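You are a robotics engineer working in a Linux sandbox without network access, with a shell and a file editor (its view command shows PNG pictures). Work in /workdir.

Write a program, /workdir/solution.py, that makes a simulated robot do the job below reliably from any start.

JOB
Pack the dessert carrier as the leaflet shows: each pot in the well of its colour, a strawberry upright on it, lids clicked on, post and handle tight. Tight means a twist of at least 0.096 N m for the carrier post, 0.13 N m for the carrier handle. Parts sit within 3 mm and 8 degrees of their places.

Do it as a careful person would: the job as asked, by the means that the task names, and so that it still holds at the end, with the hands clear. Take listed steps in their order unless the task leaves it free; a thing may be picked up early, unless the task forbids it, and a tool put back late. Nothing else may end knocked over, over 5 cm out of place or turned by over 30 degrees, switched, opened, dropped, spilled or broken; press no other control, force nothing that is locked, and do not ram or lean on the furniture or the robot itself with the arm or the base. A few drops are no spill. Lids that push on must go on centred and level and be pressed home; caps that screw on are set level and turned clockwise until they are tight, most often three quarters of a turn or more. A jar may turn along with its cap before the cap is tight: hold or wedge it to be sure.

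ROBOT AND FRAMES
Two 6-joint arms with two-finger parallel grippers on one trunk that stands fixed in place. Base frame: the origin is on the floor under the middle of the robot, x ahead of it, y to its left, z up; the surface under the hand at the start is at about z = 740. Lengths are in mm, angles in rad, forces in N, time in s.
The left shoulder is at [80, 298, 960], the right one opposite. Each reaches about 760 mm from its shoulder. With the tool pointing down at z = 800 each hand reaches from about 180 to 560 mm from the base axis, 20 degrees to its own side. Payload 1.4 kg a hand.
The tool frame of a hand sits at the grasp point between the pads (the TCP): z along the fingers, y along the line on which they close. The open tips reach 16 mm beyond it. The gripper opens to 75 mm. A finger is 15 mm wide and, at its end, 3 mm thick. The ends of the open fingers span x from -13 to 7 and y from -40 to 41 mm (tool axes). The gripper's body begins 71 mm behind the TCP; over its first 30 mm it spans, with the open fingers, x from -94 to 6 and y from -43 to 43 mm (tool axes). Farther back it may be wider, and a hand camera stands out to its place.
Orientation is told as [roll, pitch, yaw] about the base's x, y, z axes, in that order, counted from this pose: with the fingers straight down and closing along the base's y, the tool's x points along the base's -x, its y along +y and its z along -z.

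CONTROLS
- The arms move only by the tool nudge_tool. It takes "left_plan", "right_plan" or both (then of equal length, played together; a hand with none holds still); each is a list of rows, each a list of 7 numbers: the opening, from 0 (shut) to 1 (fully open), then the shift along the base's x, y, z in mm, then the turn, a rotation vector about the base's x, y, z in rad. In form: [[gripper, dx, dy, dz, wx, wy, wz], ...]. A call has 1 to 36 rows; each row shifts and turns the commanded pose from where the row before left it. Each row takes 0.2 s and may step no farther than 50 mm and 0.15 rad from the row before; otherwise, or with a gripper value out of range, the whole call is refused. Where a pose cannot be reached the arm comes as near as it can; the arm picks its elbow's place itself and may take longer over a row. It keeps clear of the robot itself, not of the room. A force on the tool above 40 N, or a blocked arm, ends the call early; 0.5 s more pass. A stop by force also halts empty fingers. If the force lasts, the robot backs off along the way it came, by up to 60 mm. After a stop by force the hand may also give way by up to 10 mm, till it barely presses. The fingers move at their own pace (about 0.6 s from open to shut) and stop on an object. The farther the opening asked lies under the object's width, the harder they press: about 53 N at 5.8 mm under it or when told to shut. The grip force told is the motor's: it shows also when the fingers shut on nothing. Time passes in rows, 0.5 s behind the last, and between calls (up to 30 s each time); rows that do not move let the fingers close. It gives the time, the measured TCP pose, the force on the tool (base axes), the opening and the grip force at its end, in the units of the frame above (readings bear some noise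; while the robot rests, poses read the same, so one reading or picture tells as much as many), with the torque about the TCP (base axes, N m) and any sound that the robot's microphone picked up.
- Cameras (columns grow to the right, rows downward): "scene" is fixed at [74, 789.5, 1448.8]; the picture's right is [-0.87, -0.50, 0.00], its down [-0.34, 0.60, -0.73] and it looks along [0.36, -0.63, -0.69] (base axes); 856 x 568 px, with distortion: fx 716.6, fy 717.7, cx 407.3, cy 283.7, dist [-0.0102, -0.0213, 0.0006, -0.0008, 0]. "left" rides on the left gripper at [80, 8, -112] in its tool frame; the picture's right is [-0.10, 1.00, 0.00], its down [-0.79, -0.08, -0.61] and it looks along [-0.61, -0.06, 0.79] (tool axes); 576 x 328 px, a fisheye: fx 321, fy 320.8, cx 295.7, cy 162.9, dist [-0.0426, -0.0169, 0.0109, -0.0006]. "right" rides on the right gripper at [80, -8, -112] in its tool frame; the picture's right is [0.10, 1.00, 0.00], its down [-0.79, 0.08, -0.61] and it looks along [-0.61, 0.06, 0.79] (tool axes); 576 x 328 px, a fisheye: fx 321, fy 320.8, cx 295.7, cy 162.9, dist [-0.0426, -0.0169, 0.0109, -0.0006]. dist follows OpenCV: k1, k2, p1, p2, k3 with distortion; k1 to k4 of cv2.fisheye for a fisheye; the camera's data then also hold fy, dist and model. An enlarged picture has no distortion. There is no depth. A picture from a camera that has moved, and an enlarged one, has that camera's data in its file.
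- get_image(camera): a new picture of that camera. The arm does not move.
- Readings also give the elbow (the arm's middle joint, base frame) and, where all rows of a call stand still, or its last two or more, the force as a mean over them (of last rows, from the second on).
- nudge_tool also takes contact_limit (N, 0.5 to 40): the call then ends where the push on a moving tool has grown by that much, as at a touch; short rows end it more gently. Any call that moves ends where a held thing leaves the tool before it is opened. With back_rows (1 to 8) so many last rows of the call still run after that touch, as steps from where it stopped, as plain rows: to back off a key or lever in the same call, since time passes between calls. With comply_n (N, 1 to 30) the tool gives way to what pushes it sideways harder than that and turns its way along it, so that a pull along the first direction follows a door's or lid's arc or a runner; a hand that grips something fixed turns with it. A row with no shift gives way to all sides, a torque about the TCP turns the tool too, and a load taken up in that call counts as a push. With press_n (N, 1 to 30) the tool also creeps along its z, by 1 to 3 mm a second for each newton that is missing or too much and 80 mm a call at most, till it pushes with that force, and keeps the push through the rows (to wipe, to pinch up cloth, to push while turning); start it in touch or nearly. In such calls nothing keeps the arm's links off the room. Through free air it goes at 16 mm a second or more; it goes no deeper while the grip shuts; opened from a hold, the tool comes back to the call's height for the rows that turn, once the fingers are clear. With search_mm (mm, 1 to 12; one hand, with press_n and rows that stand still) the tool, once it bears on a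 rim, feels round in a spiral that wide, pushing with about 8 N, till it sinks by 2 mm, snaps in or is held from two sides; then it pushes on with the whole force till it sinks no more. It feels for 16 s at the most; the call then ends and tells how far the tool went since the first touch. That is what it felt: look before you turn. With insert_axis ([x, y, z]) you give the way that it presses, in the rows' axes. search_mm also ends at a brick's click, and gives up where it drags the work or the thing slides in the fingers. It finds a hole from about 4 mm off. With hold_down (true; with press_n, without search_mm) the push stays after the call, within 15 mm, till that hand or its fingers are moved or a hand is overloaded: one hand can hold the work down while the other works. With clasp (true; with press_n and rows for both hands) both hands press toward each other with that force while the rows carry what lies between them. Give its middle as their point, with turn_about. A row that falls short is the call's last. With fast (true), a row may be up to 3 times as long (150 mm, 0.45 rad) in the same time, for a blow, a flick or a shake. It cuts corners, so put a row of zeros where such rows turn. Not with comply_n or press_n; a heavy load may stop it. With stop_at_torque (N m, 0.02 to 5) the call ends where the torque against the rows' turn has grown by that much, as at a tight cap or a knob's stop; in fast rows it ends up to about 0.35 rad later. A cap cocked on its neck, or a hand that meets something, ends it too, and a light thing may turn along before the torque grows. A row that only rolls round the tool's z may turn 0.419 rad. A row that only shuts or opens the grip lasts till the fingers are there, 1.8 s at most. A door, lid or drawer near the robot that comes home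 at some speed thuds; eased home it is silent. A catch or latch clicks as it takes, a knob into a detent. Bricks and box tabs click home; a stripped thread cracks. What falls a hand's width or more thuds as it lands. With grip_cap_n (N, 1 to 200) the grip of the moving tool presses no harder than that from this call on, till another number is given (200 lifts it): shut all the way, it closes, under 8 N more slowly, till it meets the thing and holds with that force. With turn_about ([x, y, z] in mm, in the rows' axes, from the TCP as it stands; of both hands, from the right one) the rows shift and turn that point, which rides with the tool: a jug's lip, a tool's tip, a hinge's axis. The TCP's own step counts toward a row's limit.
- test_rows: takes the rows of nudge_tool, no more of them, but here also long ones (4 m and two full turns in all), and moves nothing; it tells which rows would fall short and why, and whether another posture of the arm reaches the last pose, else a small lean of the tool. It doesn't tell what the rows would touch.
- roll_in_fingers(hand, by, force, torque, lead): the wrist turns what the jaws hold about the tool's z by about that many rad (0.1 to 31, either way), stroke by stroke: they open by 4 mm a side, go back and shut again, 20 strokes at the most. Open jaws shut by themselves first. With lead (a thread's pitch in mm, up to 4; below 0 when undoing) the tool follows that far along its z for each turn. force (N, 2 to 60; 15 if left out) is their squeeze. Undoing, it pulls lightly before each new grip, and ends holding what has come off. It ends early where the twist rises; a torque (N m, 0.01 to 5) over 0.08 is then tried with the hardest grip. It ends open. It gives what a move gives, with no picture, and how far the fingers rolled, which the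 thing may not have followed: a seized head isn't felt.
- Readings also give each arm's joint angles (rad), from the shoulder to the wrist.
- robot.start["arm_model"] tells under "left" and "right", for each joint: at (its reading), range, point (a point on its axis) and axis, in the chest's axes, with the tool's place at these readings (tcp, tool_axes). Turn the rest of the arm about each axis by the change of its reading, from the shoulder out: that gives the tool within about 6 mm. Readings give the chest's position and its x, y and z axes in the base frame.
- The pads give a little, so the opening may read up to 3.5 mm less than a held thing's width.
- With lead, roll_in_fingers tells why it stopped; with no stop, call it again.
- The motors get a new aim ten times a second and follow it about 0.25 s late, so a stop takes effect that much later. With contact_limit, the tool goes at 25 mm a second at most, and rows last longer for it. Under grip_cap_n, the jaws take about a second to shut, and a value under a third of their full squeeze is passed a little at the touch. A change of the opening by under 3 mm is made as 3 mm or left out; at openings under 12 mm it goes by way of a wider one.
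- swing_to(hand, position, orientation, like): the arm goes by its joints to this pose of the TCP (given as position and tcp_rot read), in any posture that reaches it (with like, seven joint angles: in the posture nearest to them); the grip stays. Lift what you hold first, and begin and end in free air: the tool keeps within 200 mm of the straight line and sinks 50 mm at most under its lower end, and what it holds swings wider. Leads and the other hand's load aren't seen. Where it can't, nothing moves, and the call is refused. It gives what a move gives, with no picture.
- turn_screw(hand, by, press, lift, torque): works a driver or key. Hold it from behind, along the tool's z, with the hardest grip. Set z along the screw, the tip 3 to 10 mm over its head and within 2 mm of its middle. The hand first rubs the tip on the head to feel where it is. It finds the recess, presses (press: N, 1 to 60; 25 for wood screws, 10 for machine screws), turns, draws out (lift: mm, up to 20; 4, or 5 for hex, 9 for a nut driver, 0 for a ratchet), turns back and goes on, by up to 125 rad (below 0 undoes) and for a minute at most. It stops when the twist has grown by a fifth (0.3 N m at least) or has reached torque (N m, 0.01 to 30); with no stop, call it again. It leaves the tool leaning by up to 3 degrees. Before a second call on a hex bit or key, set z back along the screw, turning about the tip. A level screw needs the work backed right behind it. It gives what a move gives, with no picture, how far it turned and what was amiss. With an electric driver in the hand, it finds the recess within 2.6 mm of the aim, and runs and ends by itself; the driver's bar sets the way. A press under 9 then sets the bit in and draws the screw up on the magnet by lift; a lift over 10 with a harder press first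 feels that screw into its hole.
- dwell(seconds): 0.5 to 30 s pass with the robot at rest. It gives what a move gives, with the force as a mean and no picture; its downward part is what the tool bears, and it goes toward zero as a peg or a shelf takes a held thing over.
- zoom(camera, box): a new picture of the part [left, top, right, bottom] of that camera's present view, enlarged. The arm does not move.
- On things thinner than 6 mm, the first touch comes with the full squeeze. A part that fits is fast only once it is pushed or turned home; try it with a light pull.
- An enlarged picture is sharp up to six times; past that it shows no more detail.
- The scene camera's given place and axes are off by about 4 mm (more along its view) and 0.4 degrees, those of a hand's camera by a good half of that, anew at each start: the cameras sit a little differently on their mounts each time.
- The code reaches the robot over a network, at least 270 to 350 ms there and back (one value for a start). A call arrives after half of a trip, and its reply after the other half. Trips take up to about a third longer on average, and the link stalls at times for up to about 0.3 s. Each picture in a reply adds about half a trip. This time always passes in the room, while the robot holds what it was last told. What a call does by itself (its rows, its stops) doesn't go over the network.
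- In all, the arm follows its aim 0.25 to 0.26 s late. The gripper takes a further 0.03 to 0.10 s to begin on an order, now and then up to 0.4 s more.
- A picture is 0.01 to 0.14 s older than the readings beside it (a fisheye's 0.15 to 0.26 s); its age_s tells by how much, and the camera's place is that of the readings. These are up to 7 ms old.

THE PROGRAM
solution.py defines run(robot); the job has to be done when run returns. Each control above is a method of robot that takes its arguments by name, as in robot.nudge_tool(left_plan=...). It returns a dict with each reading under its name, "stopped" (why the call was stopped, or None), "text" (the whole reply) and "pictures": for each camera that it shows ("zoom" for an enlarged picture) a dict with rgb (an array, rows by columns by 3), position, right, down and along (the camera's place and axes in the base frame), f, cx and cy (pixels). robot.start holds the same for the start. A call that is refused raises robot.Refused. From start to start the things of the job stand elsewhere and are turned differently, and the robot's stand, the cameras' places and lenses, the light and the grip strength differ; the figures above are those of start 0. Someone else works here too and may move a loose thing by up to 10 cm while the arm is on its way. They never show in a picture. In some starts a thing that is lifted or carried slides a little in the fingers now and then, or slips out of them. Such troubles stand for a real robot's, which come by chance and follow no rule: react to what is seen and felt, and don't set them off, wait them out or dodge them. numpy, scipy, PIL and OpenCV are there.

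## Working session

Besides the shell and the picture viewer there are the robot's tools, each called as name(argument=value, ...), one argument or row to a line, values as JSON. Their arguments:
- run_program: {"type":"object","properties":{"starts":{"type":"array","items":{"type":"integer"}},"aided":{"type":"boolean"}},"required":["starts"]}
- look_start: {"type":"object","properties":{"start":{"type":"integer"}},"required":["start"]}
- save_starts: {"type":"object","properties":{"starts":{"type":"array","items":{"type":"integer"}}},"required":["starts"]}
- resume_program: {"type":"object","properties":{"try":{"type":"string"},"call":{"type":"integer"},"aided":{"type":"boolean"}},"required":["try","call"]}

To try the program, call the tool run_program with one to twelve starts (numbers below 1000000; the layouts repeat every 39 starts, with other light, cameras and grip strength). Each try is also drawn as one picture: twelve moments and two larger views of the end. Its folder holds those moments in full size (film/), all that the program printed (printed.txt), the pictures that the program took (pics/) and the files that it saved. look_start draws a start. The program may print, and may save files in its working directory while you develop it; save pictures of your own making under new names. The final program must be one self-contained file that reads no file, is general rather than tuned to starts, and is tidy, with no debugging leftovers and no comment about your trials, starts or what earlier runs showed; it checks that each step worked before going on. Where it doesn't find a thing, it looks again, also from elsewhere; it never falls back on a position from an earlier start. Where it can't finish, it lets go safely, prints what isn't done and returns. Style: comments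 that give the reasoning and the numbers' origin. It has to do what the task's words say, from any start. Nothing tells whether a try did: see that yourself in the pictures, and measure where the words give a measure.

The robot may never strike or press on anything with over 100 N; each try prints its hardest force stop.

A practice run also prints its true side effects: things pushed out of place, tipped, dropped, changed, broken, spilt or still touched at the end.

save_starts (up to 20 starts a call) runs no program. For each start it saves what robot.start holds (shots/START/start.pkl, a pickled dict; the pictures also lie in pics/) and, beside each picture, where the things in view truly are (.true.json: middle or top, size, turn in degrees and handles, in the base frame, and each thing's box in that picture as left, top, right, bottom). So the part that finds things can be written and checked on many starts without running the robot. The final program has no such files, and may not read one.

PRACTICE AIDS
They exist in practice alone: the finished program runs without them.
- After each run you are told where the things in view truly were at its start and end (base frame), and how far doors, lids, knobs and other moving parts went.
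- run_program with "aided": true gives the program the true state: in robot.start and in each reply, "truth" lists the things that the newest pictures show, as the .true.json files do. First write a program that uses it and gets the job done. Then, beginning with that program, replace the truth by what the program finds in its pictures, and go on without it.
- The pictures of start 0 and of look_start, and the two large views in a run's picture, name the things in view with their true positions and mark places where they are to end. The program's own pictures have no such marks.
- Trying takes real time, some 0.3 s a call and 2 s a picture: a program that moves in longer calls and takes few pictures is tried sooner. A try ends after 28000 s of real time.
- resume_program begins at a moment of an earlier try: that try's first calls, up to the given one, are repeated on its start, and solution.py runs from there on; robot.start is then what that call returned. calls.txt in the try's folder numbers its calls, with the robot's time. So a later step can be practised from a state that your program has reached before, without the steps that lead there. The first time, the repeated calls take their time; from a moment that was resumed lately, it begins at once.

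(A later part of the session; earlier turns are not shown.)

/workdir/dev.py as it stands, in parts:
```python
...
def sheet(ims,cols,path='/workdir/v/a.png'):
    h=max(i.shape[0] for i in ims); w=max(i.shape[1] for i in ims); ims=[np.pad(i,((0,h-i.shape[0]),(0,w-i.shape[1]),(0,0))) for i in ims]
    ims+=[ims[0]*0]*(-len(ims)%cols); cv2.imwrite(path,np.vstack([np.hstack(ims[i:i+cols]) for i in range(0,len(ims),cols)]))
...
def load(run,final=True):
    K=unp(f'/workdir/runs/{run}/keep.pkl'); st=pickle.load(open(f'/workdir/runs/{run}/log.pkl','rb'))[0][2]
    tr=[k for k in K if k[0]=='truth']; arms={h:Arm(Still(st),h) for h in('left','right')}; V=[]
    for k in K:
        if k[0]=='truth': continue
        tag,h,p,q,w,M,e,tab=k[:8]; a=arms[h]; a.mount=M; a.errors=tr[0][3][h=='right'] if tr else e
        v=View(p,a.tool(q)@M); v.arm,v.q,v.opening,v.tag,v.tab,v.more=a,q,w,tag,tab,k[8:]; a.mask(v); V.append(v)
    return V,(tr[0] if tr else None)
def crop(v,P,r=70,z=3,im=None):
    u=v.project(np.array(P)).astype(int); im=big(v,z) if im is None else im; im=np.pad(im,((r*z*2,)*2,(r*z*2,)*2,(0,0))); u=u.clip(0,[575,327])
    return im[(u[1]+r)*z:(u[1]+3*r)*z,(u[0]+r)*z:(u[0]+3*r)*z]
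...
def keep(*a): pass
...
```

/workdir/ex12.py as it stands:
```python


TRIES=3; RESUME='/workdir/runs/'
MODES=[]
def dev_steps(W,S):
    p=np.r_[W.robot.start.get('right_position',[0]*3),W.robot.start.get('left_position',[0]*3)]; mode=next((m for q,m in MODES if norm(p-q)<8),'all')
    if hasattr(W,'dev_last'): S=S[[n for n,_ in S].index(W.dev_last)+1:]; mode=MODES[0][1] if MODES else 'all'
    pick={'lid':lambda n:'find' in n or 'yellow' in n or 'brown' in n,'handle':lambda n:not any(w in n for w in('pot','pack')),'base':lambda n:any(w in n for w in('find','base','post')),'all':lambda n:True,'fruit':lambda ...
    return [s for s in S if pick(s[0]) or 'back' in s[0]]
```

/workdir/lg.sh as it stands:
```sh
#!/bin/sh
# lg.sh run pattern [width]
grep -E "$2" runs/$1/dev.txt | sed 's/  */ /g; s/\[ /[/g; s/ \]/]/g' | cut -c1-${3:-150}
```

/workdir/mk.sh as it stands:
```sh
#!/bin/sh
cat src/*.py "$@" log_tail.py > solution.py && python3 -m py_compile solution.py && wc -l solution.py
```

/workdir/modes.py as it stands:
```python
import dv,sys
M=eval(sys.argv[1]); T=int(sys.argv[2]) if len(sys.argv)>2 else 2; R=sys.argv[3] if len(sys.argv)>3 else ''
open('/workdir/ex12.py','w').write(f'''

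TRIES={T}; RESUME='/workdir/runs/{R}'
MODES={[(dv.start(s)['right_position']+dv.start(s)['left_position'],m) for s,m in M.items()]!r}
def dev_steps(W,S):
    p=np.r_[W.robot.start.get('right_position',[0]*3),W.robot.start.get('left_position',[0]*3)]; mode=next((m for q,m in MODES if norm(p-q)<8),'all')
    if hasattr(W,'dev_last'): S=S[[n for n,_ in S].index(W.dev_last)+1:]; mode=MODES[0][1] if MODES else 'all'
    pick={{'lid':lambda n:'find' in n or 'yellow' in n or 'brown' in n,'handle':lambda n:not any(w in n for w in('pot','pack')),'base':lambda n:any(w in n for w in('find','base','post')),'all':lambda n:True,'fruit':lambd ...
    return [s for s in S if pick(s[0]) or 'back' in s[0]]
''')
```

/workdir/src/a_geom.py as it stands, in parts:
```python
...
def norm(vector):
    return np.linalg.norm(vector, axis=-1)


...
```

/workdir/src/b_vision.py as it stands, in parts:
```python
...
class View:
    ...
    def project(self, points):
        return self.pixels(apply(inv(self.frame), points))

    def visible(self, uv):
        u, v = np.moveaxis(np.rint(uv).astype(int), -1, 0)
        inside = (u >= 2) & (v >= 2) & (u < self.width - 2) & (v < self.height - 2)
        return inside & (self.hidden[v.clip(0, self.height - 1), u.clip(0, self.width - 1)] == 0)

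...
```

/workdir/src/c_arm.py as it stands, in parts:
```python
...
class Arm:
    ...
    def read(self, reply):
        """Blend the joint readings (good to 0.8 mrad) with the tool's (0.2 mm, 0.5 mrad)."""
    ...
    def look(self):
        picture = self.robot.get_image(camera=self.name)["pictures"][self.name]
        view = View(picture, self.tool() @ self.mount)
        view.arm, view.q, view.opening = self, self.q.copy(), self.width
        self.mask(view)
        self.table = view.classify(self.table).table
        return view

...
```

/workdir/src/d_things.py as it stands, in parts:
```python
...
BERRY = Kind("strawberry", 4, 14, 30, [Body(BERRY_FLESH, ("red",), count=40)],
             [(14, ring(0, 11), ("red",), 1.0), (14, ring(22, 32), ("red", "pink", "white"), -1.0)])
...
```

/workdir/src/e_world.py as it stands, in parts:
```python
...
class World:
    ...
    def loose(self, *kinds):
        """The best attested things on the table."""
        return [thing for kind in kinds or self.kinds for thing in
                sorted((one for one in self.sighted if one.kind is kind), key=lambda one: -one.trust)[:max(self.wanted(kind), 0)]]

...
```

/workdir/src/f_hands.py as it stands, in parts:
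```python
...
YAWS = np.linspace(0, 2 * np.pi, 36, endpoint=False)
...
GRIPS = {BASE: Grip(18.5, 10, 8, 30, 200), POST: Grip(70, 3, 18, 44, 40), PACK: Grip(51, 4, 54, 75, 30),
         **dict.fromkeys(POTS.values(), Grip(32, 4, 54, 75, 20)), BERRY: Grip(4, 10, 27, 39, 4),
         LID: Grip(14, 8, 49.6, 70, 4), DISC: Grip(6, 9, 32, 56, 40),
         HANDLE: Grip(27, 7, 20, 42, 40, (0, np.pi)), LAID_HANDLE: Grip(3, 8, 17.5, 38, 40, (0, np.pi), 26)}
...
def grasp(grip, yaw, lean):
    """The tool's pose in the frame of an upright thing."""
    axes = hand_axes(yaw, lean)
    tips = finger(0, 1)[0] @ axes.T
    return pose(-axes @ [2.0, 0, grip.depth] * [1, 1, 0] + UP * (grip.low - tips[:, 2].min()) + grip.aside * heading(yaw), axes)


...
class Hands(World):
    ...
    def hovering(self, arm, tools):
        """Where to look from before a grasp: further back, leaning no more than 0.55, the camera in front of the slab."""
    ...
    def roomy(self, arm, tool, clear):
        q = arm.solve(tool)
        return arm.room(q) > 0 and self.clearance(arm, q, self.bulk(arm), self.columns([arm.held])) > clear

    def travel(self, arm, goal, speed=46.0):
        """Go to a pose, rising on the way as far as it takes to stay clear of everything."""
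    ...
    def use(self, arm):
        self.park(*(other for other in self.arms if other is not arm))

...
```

```bash
cd /workdir && python3 - <<'EOF'
s=open('modes.py').read()
s=s.replace("""    pick={{'lid'""","""    if mode=='tip':
        def tip():
            t=min(W.loose(BERRY),key=lambda t:norm(t.frame[:2,3]-(299,314))); a=W.arms[0]; W.use(a); a.opening=39
            for yaw in YAWS[::4]:
                for lean in (0.26,-0.3):
                    g=W.hovering(a,t.frame@grasp(GRIPS[BERRY],yaw,lean))
                    if W.roomy(a,g,15): W.travel(a,g); keep('tip',a.look(),t.frame)
        return [S[0],('tip',tip)]
    pick={{'lid'""")
open('modes.py','w').write(s)
EOF
python3 modes.py "{44:'tip',40:'base',49:'lid',62:'lid',67:'lid',51:'lid',54:'lid',58:'lid'}" 2 && ./mk.sh ex12.py
```

```text
Traceback (most recent call last):
  File "/workdir/modes.py", line 6, in <module>
    MODES={[(dv.start(s)['right_position']+dv.start(s)['left_position'],m) for s,m in M.items()]!r}
             ~~~~~~~~^^^
  File "/workdir/dv.py", line 8, in start
    def start(s): return pickle.load(open(f'shots/{s}/start.pkl','rb'))
                                     ~~~~^^^^^^^^^^^^^^^^^^^^^^^^^^^^^
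FileNotFoundError: [Errno 2] No such file or directory: 'shots/67/start.pkl'
```

run_program(
  starts=[44,40,49,62,67,51,54,58],
)

```text
start 44: the program ran to its end; ended at 883 s after 382 calls; force stops 0; side effects: none; picture: runs/024_start44/film.png
truly, at the start (base frame, mm): carrier base middle [443.0, 56.0, 754.0], turned -149.0 degrees; strawberry fluff pot middle [251.0, 124.0, 770.0], turned -115.0 degrees; small strawberry middle [483.0, 381.0, 755.0], turned 88.0 degrees; lemon fluff pot middle [365.0, 304.0, 770.0], turned -156.0 degrees; small strawberry middle [182.0, 99.0, 755.0], turned -2.0 degrees; chocolate fluff pot middle [638.0, 262.0, 770.0], turned 120.0 degrees; small strawberry middle [378.0, 395.0, 755.0], turned 27.0 degrees; blueberry fluff pot middle [297.0, 549.0, 770.0], turned -140.0 degrees; small strawberry middle [299.0, 314.0, 750.0], turned -93.0 degrees; cool pack middle [482.0, 453.0, 774.0], turned -54.0 degrees; keeper disc middle [471.0, -181.0, 749.0], turned -96.0 degrees; dome lid middle [347.0, -418.0, 759.0], turned -135.0 degrees; dome lid middle [213.0, -234.0, 759.0], turned -94.0 degrees; dome lid middle [242.0, 34.0, 759.0], turned 176.0 degrees; dome lid middle [253.0, -139.0, 759.0], turned -108.0 degrees; carrier post middle [244.0, -324.0, 808.0], turned -90.0 degrees
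truly, at the end (base frame, mm): carrier base middle [443.0, 56.0, 754.0], turned -149.0 degrees; strawberry fluff pot middle [251.0, 124.0, 770.0], turned -115.0 degrees; small strawberry middle [483.0, 381.0, 755.0], turned 88.0 degrees; lemon fluff pot middle [365.0, 304.0, 770.0], turned -156.0 degrees; small strawberry middle [182.0, 99.0, 755.0], turned -2.0 degrees; chocolate fluff pot middle [638.0, 262.0, 770.0], turned 120.0 degrees; small strawberry middle [378.0, 395.0, 755.0], turned 27.0 degrees; blueberry fluff pot middle [297.0, 549.0, 770.0], turned -140.0 degrees; small strawberry middle [299.0, 314.0, 750.0], turned -93.0 degrees; cool pack middle [413.0, 441.0, 767.0], turned -81.0 degrees; keeper disc middle [471.0, -181.0, 749.0], turned -96.0 degrees; dome lid middle [347.0, -418.0, 759.0], turned -135.0 degrees; dome lid middle [213.0, -234.0, 759.0], turned -94.0 degrees; dome lid middle [242.0, 34.0, 759.0], turned 176.0 degrees; dome lid middle [253.0, -139.0, 759.0], turned -108.0 degrees; carrier post middle [443.0, 56.0, 816.0], turned -49.0 degrees
T 203 the left arm was stopped on its way: stopped in row 5 (left hand): the held thing left the tool; the commanded pose is now the measured one
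T 292 the cool pack could not be picked up
T 381 the cool pack could not be picked up
Stopped because the cool pack could not be picked up. Not done: put the cool pack over the post; put the yellow pot in its well; put the pink pot in its well; put the purple pot in its well; put the brown pot in its well; put a strawberry on the yellow pot; put a strawberry on the pink pot; put a strawberry on the purple pot; put a strawberry on the brown pot; click a lid onto the yellow pot; click a lid onto the pink pot; click a lid onto the purple pot; click a lid onto the brown pot; put the keeper disc on; put the handle on; tighten the handle; draw the hands back.
real 808 cpu 93 calls 383

start 40: the program ran to its end; ended at 2845 s after 1168 calls; force stops 0; side effects: none; picture: runs/024_start40/film.png
truly, at the start (base frame, mm): carrier base middle [363.0, 88.0, 754.0], turned -88.0 degrees; strawberry fluff pot middle [248.0, 574.0, 770.0], turned -8.0 degrees; small strawberry middle [389.0, 510.0, 755.0], turned -51.0 degrees; lemon fluff pot middle [524.0, 298.0, 770.0], turned 71.0 degrees; small strawberry middle [347.0, 458.0, 755.0], turned 175.0 degrees; chocolate fluff pot middle [410.0, 253.0, 770.0], turned -18.0 degrees; small strawberry middle [350.0, 345.0, 755.0], turned 62.0 degrees; blueberry fluff pot middle [529.0, 105.0, 770.0], turned 41.0 degrees; small strawberry middle [210.0, 177.0, 755.0], turned 49.0 degrees; cool pack middle [462.0, 442.0, 774.0], turned 11.0 degrees; keeper disc middle [497.0, -133.0, 749.0], turned -91.0 degrees; dome lid middle [241.0, -150.0, 759.0], turned -69.0 degrees; dome lid middle [240.0, -378.0, 759.0], turned 10.0 degrees; dome lid middle [356.0, -84.0, 759.0], turned -95.0 degrees; dome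 lid middle [200.0, 89.0, 759.0], turned -36.0 degrees; carrier post middle [242.0, -278.0, 809.0], turned -94.0 degrees
truly, at the end (base frame, mm): carrier base middle [363.0, 88.0, 754.0], turned -88.0 degrees; strawberry fluff pot middle [248.0, 574.0, 770.0], turned -8.0 degrees; small strawberry middle [389.0, 510.0, 755.0], turned -51.0 degrees; lemon fluff pot middle [524.0, 298.0, 770.0], turned 71.0 degrees; small strawberry middle [347.0, 458.0, 755.0], turned 175.0 degrees; chocolate fluff pot middle [410.0, 253.0, 770.0], turned -18.0 degrees; small strawberry middle [350.0, 345.0, 755.0], turned 62.0 degrees; blueberry fluff pot middle [529.0, 105.0, 770.0], turned 41.0 degrees; small strawberry middle [210.0, 177.0, 755.0], turned 49.0 degrees; cool pack middle [462.0, 442.0, 774.0], turned 11.0 degrees; keeper disc middle [497.0, -133.0, 749.0], turned -91.0 degrees; dome lid middle [241.0, -150.0, 759.0], turned -69.0 degrees; dome lid middle [240.0, -378.0, 759.0], turned 10.0 degrees; dome lid middle [356.0, -84.0, 759.0], turned -95.0 degrees; dome lid middle [200.0, 89.0, 759.0], turned -36.0 degrees; carrier post middle [242.0, -278.0, 809.0], turned -94.0 degrees
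T 401 the post could not be picked up
T 784 the post could not be picked up
T 1167 the post could not be picked up
Stopped because the post could not be picked up. Not done: put the post on; tighten the post; put the cool pack over the post; put the yellow pot in its well; put the pink pot in its well; put the purple pot in its well; put the brown pot in its well; put a strawberry on the yellow pot; put a strawberry on the pink pot; put a strawberry on the purple pot; put a strawberry on the brown pot; click a lid onto the yellow pot; click a lid onto the pink pot; click a lid onto the purple pot; click a lid onto the brown pot; put the keeper disc on; put the handle on; tighten the handle; draw the hands back.
real 2274 cpu 411 calls 1169

start 49: the program ran to its end; ended at 923 s after 406 calls; force stops 0; side effects: none; picture: runs/024_start49/film.png
truly, at the start (base frame, mm): carrier base middle [294.0, 18.0, 754.0], turned -149.0 degrees; strawberry fluff pot middle [510.0, -44.0, 770.0], turned 32.0 degrees; small strawberry middle [418.0, 344.0, 755.0], turned -140.0 degrees; lemon fluff pot middle [553.0, 351.0, 770.0], turned 82.0 degrees; small strawberry middle [493.0, 163.0, 755.0], turned -47.0 degrees; chocolate fluff pot middle [338.0, 303.0, 770.0], turned 53.0 degrees; small strawberry middle [484.0, 438.0, 755.0], turned 79.0 degrees; blueberry fluff pot middle [474.0, 53.0, 770.0], turned 21.0 degrees; small strawberry middle [444.0, 212.0, 755.0], turned -91.0 degrees; cool pack middle [290.0, 464.0, 774.0], turned -175.0 degrees; keeper disc middle [540.0, -196.0, 749.0], turned -90.0 degrees; dome lid middle [230.0, -242.0, 759.0], turned -133.0 degrees; dome lid middle [234.0, -496.0, 759.0], turned 47.0 degrees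; dome lid middle [374.0, -254.0, 759.0], turned -80.0 degrees; dome lid middle [507.0, -416.0, 759.0], turned 99.0 degrees; carrier post middle [244.0, -370.0, 808.0], turned -90.0 degrees
truly, at the end (base frame, mm): carrier base middle [294.0, 18.0, 754.0], turned -149.0 degrees; strawberry fluff pot middle [310.0, 82.0, 785.0], turned 52.0 degrees; small strawberry middle [418.0, 344.0, 755.0], turned -140.0 degrees; lemon fluff pot middle [229.0, 35.0, 785.0], turned 62.0 degrees; small strawberry middle [493.0, 163.0, 755.0], turned -47.0 degrees; chocolate fluff pot middle [338.0, 303.0, 770.0], turned 53.0 degrees; small strawberry middle [484.0, 438.0, 755.0], turned 79.0 degrees; blueberry fluff pot middle [483.0, 29.0, 767.0], turned 119.0 degrees; small strawberry middle [444.0, 212.0, 755.0], turned -91.0 degrees; cool pack middle [293.0, 18.0, 789.0], turned 95.0 degrees; keeper disc middle [540.0, -196.0, 749.0], turned -90.0 degrees; dome lid middle [230.0, -242.0, 759.0], turned -133.0 degrees; dome lid middle [234.0, -496.0, 759.0], turned 47.0 degrees; dome lid middle [374.0, -254.0, 759.0], turned -80.0 degrees; dome lid middle [507.0, -416.0, 759.0], turned 99.0 degrees; carrier post middle [294.0, 18.0, 816.0], turned 112.0 degrees
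T 265 the left arm was stopped on its way: stopped in row 9 (left hand): the held thing left the tool; the commanded pose is now the measured one
T 388 the purple pot could not be picked up
T 406 the right arm was stopped on its way: None
Stopped because the right arm was stopped on its way: None. Not done: put the purple pot in its well; put the brown pot in its well; put a strawberry on the yellow pot; put a strawberry on the pink pot; put a strawberry on the purple pot; put a strawberry on the brown pot; click a lid onto the yellow pot; click a lid onto the pink pot; click a lid onto the purple pot; click a lid onto the brown pot; put the keeper disc on; put the handle on; tighten the handle; draw the hands back.
real 844 cpu 73 calls 407

start 62: the program ran to its end; ended at 954 s after 420 calls; force stops 0; side effects: none; picture: runs/024_start62/film.png
truly, at the start (base frame, mm): carrier base middle [326.0, 66.0, 754.0], turned 109.0 degrees; strawberry fluff pot middle [432.0, 336.0, 770.0], turned -47.0 degrees; small strawberry middle [439.0, 501.0, 755.0], turned -112.0 degrees; lemon fluff pot middle [520.0, 318.0, 770.0], turned -106.0 degrees; small strawberry middle [430.0, 242.0, 755.0], turned -165.0 degrees; chocolate fluff pot middle [508.0, 214.0, 770.0], turned -130.0 degrees; small strawberry middle [551.0, 108.0, 755.0], turned -69.0 degrees; blueberry fluff pot middle [335.0, 295.0, 770.0], turned 12.0 degrees; small strawberry middle [219.0, 225.0, 761.0], turned 39.0 degrees; cool pack middle [257.0, 495.0, 774.0], turned 95.0 degrees; keeper disc middle [510.0, -179.0, 749.0], turned -90.0 degrees; dome lid middle [260.0, -150.0, 759.0], turned 173.0 degrees; dome lid middle [454.0, -457.0, 759.0], turned 2.0 degrees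; dome lid middle [345.0, -122.0, 759.0], turned 11.0 degrees; dome lid middle [544.0, 29.0, 759.0], turned 145.0 degrees; carrier post middle [331.0, -317.0, 808.0], turned -88.0 degrees
truly, at the end (base frame, mm): carrier base middle [326.0, 66.0, 754.0], turned 109.0 degrees; strawberry fluff pot middle [386.0, 38.0, 785.0], turned -162.0 degrees; small strawberry middle [439.0, 501.0, 755.0], turned -112.0 degrees; lemon fluff pot middle [355.0, 125.0, 785.0], turned 142.0 degrees; small strawberry middle [354.0, 129.0, 822.0], turned -3.0 degrees; chocolate fluff pot middle [266.0, 95.0, 785.0], turned -150.0 degrees; small strawberry middle [551.0, 108.0, 755.0], turned -69.0 degrees; blueberry fluff pot middle [297.0, 6.0, 785.0], turned 61.0 degrees; small strawberry middle [219.0, 225.0, 761.0], turned 39.0 degrees; cool pack middle [326.0, 66.0, 789.0], turned -6.0 degrees; keeper disc middle [510.0, -179.0, 749.0], turned -90.0 degrees; dome lid middle [260.0, -150.0, 759.0], turned 173.0 degrees; dome lid middle [454.0, -457.0, 759.0], turned 2.0 degrees; dome lid middle [345.0, -122.0, 759.0], turned 11.0 degrees; dome lid middle [544.0, 29.0, 759.0], turned 145.0 degrees; carrier post middle [326.0, 66.0, 816.0], turned 57.0 degrees
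T 309 the strawberry is not well in its place
T 364 the strawberry is not well in its place
T 419 the strawberry is not well in its place
Stopped because the strawberry is not well in its place. Not done: put a strawberry on the yellow pot; put a strawberry on the pink pot; put a strawberry on the purple pot; put a strawberry on the brown pot; click a lid onto the yellow pot; click a lid onto the pink pot; click a lid onto the purple pot; click a lid onto the brown pot; put the keeper disc on; put the handle on; tighten the handle; draw the hands back.
real 819 cpu 71 calls 421

start 67: the program ran to its end; ended at 952 s after 420 calls; force stops 0; side effects: none; picture: runs/024_start67/film.png
truly, at the start (base frame, mm): carrier base middle [482.0, 88.0, 754.0], turned -97.0 degrees; strawberry fluff pot middle [496.0, 269.0, 770.0], turned 127.0 degrees; small strawberry middle [455.0, 525.0, 755.0], turned -117.0 degrees; lemon fluff pot middle [312.0, 193.0, 770.0], turned -163.0 degrees; small strawberry middle [723.0, 416.0, 755.0], turned -151.0 degrees; chocolate fluff pot middle [640.0, 316.0, 770.0], turned -163.0 degrees; small strawberry middle [328.0, 55.0, 755.0], turned -127.0 degrees; blueberry fluff pot middle [512.0, 432.0, 770.0], turned 86.0 degrees; small strawberry middle [286.0, 407.0, 761.0], turned 9.0 degrees; cool pack middle [663.0, 189.0, 774.0], turned -22.0 degrees; keeper disc middle [593.0, -117.0, 749.0], turned -92.0 degrees; dome lid middle [302.0, -45.0, 759.0], turned 52.0 degrees; dome lid middle [432.0, -392.0, 759.0], turned 140.0 degrees; dome lid middle [442.0, -162.0, 759.0], turned -162.0 degrees; dome lid middle [326.0, -166.0, 759.0], turned 179.0 degrees; carrier post middle [344.0, -270.0, 808.0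], turned -90.0 degrees
truly, at the end (base frame, mm): carrier base middle [457.0, 54.0, 754.0], turned -97.0 degrees; strawberry fluff pot middle [548.0, 380.0, 767.0], turned 85.0 degrees; small strawberry middle [455.0, 525.0, 755.0], turned -117.0 degrees; lemon fluff pot middle [404.0, 12.0, 785.0], turned -110.0 degrees; small strawberry middle [723.0, 416.0, 755.0], turned -151.0 degrees; chocolate fluff pot middle [640.0, 316.0, 770.0], turned -163.0 degrees; small strawberry middle [328.0, 55.0, 755.0], turned -127.0 degrees; blueberry fluff pot middle [512.0, 434.0, 770.0], turned 86.0 degrees; small strawberry middle [286.0, 407.0, 761.0], turned 9.0 degrees; cool pack middle [458.0, 53.0, 789.0], turned -28.0 degrees; keeper disc middle [593.0, -117.0, 749.0], turned -92.0 degrees; dome lid middle [302.0, -45.0, 759.0], turned 52.0 degrees; dome lid middle [432.0, -392.0, 759.0], turned 140.0 degrees; dome lid middle [442.0, -162.0, 759.0], turned -162.0 degrees; dome lid middle [326.0, -166.0, 759.0], turned 179.0 degrees; carrier post middle [457.0, 54.0, 816.0], turned -6.0 degrees
T 268 the left arm was stopped on its way: stopped in row 8 (left hand): the held thing left the tool; the commanded pose is now the measured one
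T 338 the right arm was stopped on its way: None
T 420 the right arm was stopped on its way: None
Stopped because the right arm was stopped on its way: None. Not done: put the pink pot in its well; put the purple pot in its well; put the brown pot in its well; put a strawberry on the yellow pot; put a strawberry on the pink pot; put a strawberry on the purple pot; put a strawberry on the brown pot; click a lid onto the yellow pot; click a lid onto the pink pot; click a lid onto the purple pot; click a lid onto the brown pot; put the keeper disc on; put the handle on; tighten the handle; draw the hands back.
real 811 cpu 87 calls 421

start 51: the program ran to its end; ended at 1966 s after 894 calls; force stops 0; side effects: none; picture: runs/024_start51/film.png
truly, at the start (base frame, mm): carrier base middle [524.0, 50.0, 754.0], turned -90.0 degrees; strawberry fluff pot middle [557.0, 399.0, 770.0], turned 21.0 degrees; small strawberry middle [548.0, 313.0, 755.0], turned -127.0 degrees; lemon fluff pot middle [484.0, 534.0, 770.0], turned 90.0 degrees; small strawberry middle [382.0, 325.0, 761.0], turned -175.0 degrees; chocolate fluff pot middle [693.0, 203.0, 770.0], turned -179.0 degrees; small strawberry middle [728.0, 282.0, 755.0], turned -24.0 degrees; blueberry fluff pot middle [597.0, 212.0, 770.0], turned -150.0 degrees; small strawberry middle [346.0, 145.0, 755.0], turned 52.0 degrees; cool pack middle [628.0, 492.0, 774.0], turned -52.0 degrees; keeper disc middle [592.0, -167.0, 749.0], turned 107.0 degrees; dome lid middle [476.0, -452.0, 759.0], turned 85.0 degrees; dome lid middle [433.0, -104.0, 759.0], turned 86.0 degrees; dome lid middle [371.0, -13.0, 759.0], turned 6.0 degrees; dome lid middle [418.0, -204.0, 759.0], turned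 -8.0 degrees; carrier post middle [394.0, -320.0, 808.0], turned -90.0 degrees
truly, at the end (base frame, mm): carrier base middle [402.0, 1.0, 754.0], turned -90.0 degrees; strawberry fluff pot middle [355.0, 49.0, 785.0], turned -39.0 degrees; small strawberry middle [358.0, -44.0, 822.0], turned -117.0 degrees; lemon fluff pot middle [354.0, -46.0, 785.0], turned 101.0 degrees; small strawberry middle [443.0, -49.0, 820.0], turned -74.0 degrees; chocolate fluff pot middle [448.0, -46.0, 785.0], turned 111.0 degrees; small strawberry middle [449.0, 44.0, 822.0], turned -113.0 degrees; blueberry fluff pot middle [449.0, 48.0, 785.0], turned 100.0 degrees; small strawberry middle [357.0, 50.0, 822.0], turned -20.0 degrees; cool pack middle [401.0, 1.0, 789.0], turned -122.0 degrees; keeper disc middle [401.0, 1.0, 855.0], turned 126.0 degrees; dome lid middle [448.0, -46.0, 826.0], turned -155.0 degrees; dome lid middle [355.0, 49.0, 826.0], turned 116.0 degrees; dome lid middle [449.0, 48.0, 826.0], turned -44.0 degrees; dome lid middle [354.0, -46.0, 826.0], turned 11.0 degrees; carrier handle middle [402.0, 1.0, 890.0], turned -139.0 degrees
T 718 the left arm can't go that way
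T 806 no handle is to be seen
T 894 no handle is to be seen
Stopped because no handle is to be seen. Not done: put the handle on; tighten the handle; draw the hands back.
real 1657 cpu 137 calls 895

start 54: the program ran to its end; ended at 577 s after 227 calls; force stops 0; side effects: none; picture: runs/024_start54/film.png
truly, at the start (base frame, mm): carrier base middle [423.0, -72.0, 754.0], turned 82.0 degrees; strawberry fluff pot middle [503.0, 103.0, 770.0], turned -4.0 degrees; small strawberry middle [371.0, 372.0, 755.0], turned 0.0 degrees; lemon fluff pot middle [523.0, 329.0, 770.0], turned -65.0 degrees; small strawberry middle [508.0, 181.0, 755.0], turned 10.0 degrees; chocolate fluff pot middle [607.0, 54.0, 770.0], turned 41.0 degrees; small strawberry middle [424.0, 74.0, 755.0], turned 32.0 degrees; blueberry fluff pot middle [602.0, 158.0, 770.0], turned -108.0 degrees; small strawberry middle [728.0, 178.0, 755.0], turned -48.0 degrees; cool pack middle [553.0, 451.0, 774.0], turned -156.0 degrees; keeper disc middle [655.0, -263.0, 749.0], turned -100.0 degrees; dome lid middle [483.0, -250.0, 759.0], turned -106.0 degrees; dome lid middle [394.0, -229.0, 759.0], turned -94.0 degrees; dome lid middle [668.0, -91.0, 759.0], turned 96.0 degrees; dome lid middle [590.0, -416.0, 759.0], turned -16.0 degrees; carrier post middle [365.0, -361.0, 808.0], turned -90.0 degrees
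truly, at the end (base frame, mm): carrier base middle [423.0, -72.0, 754.0], turned 82.0 degrees; strawberry fluff pot middle [503.0, 103.0, 770.0], turned -4.0 degrees; small strawberry middle [371.0, 372.0, 755.0], turned 0.0 degrees; lemon fluff pot middle [523.0, 329.0, 770.0], turned -65.0 degrees; small strawberry middle [508.0, 181.0, 755.0], turned 10.0 degrees; chocolate fluff pot middle [607.0, 54.0, 770.0], turned 41.0 degrees; small strawberry middle [424.0, 74.0, 755.0], turned 32.0 degrees; blueberry fluff pot middle [602.0, 158.0, 770.0], turned -108.0 degrees; small strawberry middle [728.0, 178.0, 755.0], turned -48.0 degrees; cool pack middle [553.0, 451.0, 774.0], turned -156.0 degrees; keeper disc middle [655.0, -263.0, 749.0], turned -100.0 degrees; dome lid middle [483.0, -250.0, 759.0], turned -106.0 degrees; dome lid middle [394.0, -229.0, 759.0], turned -94.0 degrees; dome lid middle [668.0, -91.0, 759.0], turned 96.0 degrees; dome lid middle [590.0, -416.0, 759.0], turned -16.0 degrees; carrier post middle [430.0, -65.0, 775.0], turned 20.0 degrees
T 62 the right arm was stopped on its way: stopped in row 24 (right hand): the held thing left the tool; the commanded pose is now the measured one
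T 145 the right arm was stopped on its way: None
T 227 the right arm was stopped on its way: None
Stopped because the right arm was stopped on its way: None. Not done: put the post on; tighten the post; put the cool pack over the post; put the yellow pot in its well; put the pink pot in its well; put the purple pot in its well; put the brown pot in its well; put a strawberry on the yellow pot; put a strawberry on the pink pot; put a strawberry on the purple pot; put a strawberry on the brown pot; click a lid onto the yellow pot; click a lid onto the pink pot; click a lid onto the purple pot; click a lid onto the brown pot; put the keeper disc on; put the handle on; tighten the handle; draw the hands back.
real 532 cpu 93 calls 228

start 58: the program ran to its end; ended at 2002 s after 961 calls; force stops 0; side effects: none; picture: runs/024_start58/film.png
truly, at the start (base frame, mm): carrier base middle [399.0, 39.0, 754.0], turned -7.0 degrees; strawberry fluff pot middle [352.0, 234.0, 770.0], turned 64.0 degrees; small strawberry middle [249.0, 105.0, 755.0], turned -82.0 degrees; lemon fluff pot middle [452.0, 315.0, 770.0], turned 33.0 degrees; small strawberry middle [190.0, 187.0, 755.0], turned -163.0 degrees; chocolate fluff pot middle [443.0, 198.0, 770.0], turned -98.0 degrees; small strawberry middle [217.0, -28.0, 755.0], turned 152.0 degrees; blueberry fluff pot middle [335.0, 460.0, 770.0], turned 43.0 degrees; small strawberry middle [566.0, 375.0, 755.0], turned -44.0 degrees; cool pack middle [334.0, 341.0, 774.0], turned -178.0 degrees; keeper disc middle [495.0, -170.0, 749.0], turned -90.0 degrees; dome lid middle [236.0, -123.0, 759.0], turned -102.0 degrees; dome lid middle [231.0, -217.0, 759.0], turned 5.0 degrees; dome lid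 middle [329.0, -127.0, 759.0], turned -90.0 degrees; dome lid middle [333.0, -221.0, 759.0], turned -80.0 degrees; carrier post middle [255.0, -309.0, 808.0], turned -90.0 degrees
truly, at the end (base frame, mm): carrier base middle [400.0, 39.0, 754.0], turned -7.0 degrees; strawberry fluff pot middle [346.0, -2.0, 785.0], turned 116.0 degrees; small strawberry middle [440.0, -10.0, 822.0], turned -49.0 degrees; lemon fluff pot middle [440.0, -13.0, 785.0], turned 15.0 degrees; blueberry fluff pot middle [359.0, 92.0, 785.0], turned -35.0 degrees; small strawberry middle [347.0, -3.0, 822.0], turned -42.0 degrees; cool pack middle [399.0, 38.0, 789.0], turned 124.0 degrees; keeper disc middle [399.0, 39.0, 855.0], turned -71.0 degrees; dome lid middle [359.0, 92.0, 826.0], turned -108.0 degrees; dome lid middle [440.0, -13.0, 826.0], turned -49.0 degrees; dome lid middle [346.0, -2.0, 826.0], turned -67.0 degrees; carrier handle middle [400.0, 39.0, 886.0], turned -154.0 degrees; fruit slate middle [244.0, 325.0, 743.0], turned -90.0 degrees; drying board middle [325.0, -309.0, 750.0], turned -90.0 degrees
T 618 the handle has not caught its thread
The carrier is packed.
real 1864 cpu 104 calls 962
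```

```bash
cd /workdir && cat > t_slip.py <<'EOF'
exec(open('dev.py').read())
for run in sys.argv[1:]:
    L=pickle.load(open(f'/workdir/runs/{run}/log.pkl','rb'))
    for i,(n,k,r) in enumerate(L):
        if 'left the tool' in str(r.get('stopped')):
            h='left' if 'left_plan' in k else 'right'; print(run,i,r['stopped'][:40],r.get('heard'))
            for j in range(i-2,i+2):
                rr=L[j][2]; print('   ',j,L[j][0],len(L[j][1].get(h+'_plan',[])),rr.get('t'),rr.get(h+'_position'),rr.get(h+'_width'),rr.get(h+'_gripper_force'))
            print('    rows',np.array(k[h+'_plan'])[:12,1:4].round(0).tolist())
EOF
python3 t_slip.py 024_start44 024_start49 024_start67 024_start54 019_start67; for s in 58 51 62; do ./lg.sh 024_start$s 'TROUBLE|SOUND th|STOPPED.*left the'; done
```

```text
024_start44 201 stopped in row 5 (left hand): the held t None
    199 nudge_tool 1 472.3 [480.9, 455.3, 806.7] 53.2 26.9
    200 nudge_tool 7 474.5 [477.9, 453.9, 836.5] 53.2 26.9
    201 nudge_tool 17 477.1 [483.2, 392.8, 880.5] 21.4 0.0
    202 swing_to 0 478.1 [483.3, 391.9, 880.0] 0.0 42.5
    rows [[-2.0, -1.0, 9.0], [-1.0, -0.0, 11.0], [-0.0, -0.0, 4.0], [-6.0, -27.0, -4.0], [2.0, -41.0, 11.0], [-2.0, -43.0, 11.0], [-7.0, -42.0, 10.0], [-12.0, -41.0, 10.0], [-16.0, -39.0, 10.0], [-21.0, -37.0, 10.0], [-26.0, -34.0, 9.0], [-25.0, -27.0, 8.0]]
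024_start49 263 stopped in row 9 (left hand): the held t None
    261 nudge_tool 1 591.1 [474.4, 45.7, 791.2] 52.9 16.8
    262 nudge_tool 7 593.3 [472.5, 46.6, 823.1] 52.9 16.8
    263 nudge_tool 13 596.3 [350.1, -8.6, 863.8] 35.1 0.1
    264 swing_to 0 597.3 [350.2, -8.2, 863.3] 20.4 0.1
    rows [[-2.0, 1.0, 17.0], [-1.0, 0.0, 17.0], [-0.0, 0.0, 6.0], [-23.0, -12.0, -9.0], [-40.0, -21.0, -0.0], [-37.0, -14.0, -1.0], [-21.0, -6.0, -1.0], [-7.0, -2.0, -0.0], [-4.0, 4.0, -33.0], [-0.0, 0.0, -12.0], [-0.0, 0.0, -4.0], [0.0, 0.0, 0.0]]
024_start67 266 stopped in row 8 (left hand): the held t None
    264 nudge_tool 1 580.4 [497.9, 267.5, 787.5] 53.0 19.1
    265 nudge_tool 7 582.7 [496.3, 268.1, 818.8] 53.0 19.1
    266 nudge_tool 15 585.8 [415.6, 139.4, 864.3] 25.9 0.1
    267 swing_to 0 586.8 [415.5, 139.6, 863.9] 3.8 0.1
    rows [[-2.0, 0.0, 17.0], [-1.0, 0.0, 18.0], [-0.0, 0.0, 6.0], [-11.0, -20.0, -6.0], [-17.0, -32.0, -0.0], [-20.0, -30.0, -0.0], [-22.0, -28.0, -1.0], [-21.0, -22.0, -1.0], [-12.0, -11.0, -1.0], [-4.0, -4.0, -0.0], [-4.0, 2.0, -29.0], [-1.0, -1.0, -13.0]]
024_start54 60 stopped in row 24 (right hand): the held None
    58 nudge_tool 1 142.9 [367.8, -361.9, 831.0] 16.8 35.0
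    59 nudge_tool 7 145.2 [366.6, -361.6, 863.6] 16.8 35.5
    60 nudge_tool 28 150.9 [442.0, -106.1, 893.6] 0.0 0.1
    61 swing_to 0 152.0 [442.4, -106.3, 893.8] 0.0 0.0
    rows [[-1.0, 0.0, 13.0], [-0.0, 0.0, 13.0], [-0.0, 0.0, 5.0], [4.0, 8.0, -9.0], [10.0, 10.0, 1.0], [10.0, 11.0, 1.0], [9.0, 12.0, 1.0], [8.0, 12.0, 1.0], [8.0, 13.0, 0.0], [7.0, 14.0, 0.0], [6.0, 14.0, 0.0], [5.0, 15.0, -0.0]]
019_start67 518 stopped in row 8 (right hand): the held  thud, thud, thud
    516 nudge_tool 1 1060.8 [431.6, -390.6, 757.8] 58.1 4.9
    517 nudge_tool 7 1063.0 [430.9, -390.7, 791.4] 58.1 4.9
    518 nudge_tool 22 1066.0 [490.9, -309.2, 902.8] 36.5 0.2
    519 swing_to 0 1067.0 [490.2, -308.9, 902.6] 21.6 0.1
    rows [[-1.0, -0.0, 16.0], [-0.0, 0.0, 34.0], [-0.0, 0.0, 30.0], [-1.0, -3.0, 16.0], [-0.0, -0.0, 6.0], [13.0, 20.0, -12.0], [26.0, 34.0, 4.0], [21.0, 37.0, 3.0], [15.0, 40.0, 2.0], [10.0, 42.0, 1.0], [4.0, 42.0, -0.0], [-1.0, 43.0, -1.0]]
617 TROUBLE the handle has not caught its thread
717 TROUBLE the left arm can't go that way
805 TROUBLE no handle is to be seen
893 TROUBLE no handle is to be seen
308 TROUBLE the strawberry is not well in its place
363 TROUBLE the strawberry is not well in its place
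418 TROUBLE the strawberry is not well in its place
```

View /workdir/runs/024_start49/film.png

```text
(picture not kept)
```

```bash
cd /workdir && cat > t_fall.py <<'EOF'
exec(open('dev.py').read())
ims=[]
for run,n,P in (('024_start44',201,(413,441,767)),('024_start49',263,(483,29,767)),('024_start67',266,(548,380,767)),('024_start54',60,(430,-65,775))):
    V,_=load(run); seen=set(); C=[]
    for v in V:
        if int(v.tag.split()[0])>n and id(v.picture) not in seen:
            seen.add(id(v.picture)); u=v.project(np.array(P,float)); key=tuple((v.frame[:3,3]/25).round())
            if v.visible(u[None])[0] and 30<u[0]<546 and 25<u[1]<300 and key not in [c[2] for c in C]: C.append((norm(v.frame[:3,3]-P),v,key))
    C.sort(key=lambda c:c[0])
    for d,v,_ in (C+C+C)[:5]:
        im=crop(v,P,55,3).copy(); cv2.putText(im,f'{run[-2:]} {v.tag[:14]} {d:.0f}',(3,15),0,.5,(0,0,255),1); ims.append(im)
sheet(ims,5)
EOF
python3 t_fall.py && echo ok
```

```text
ok
```

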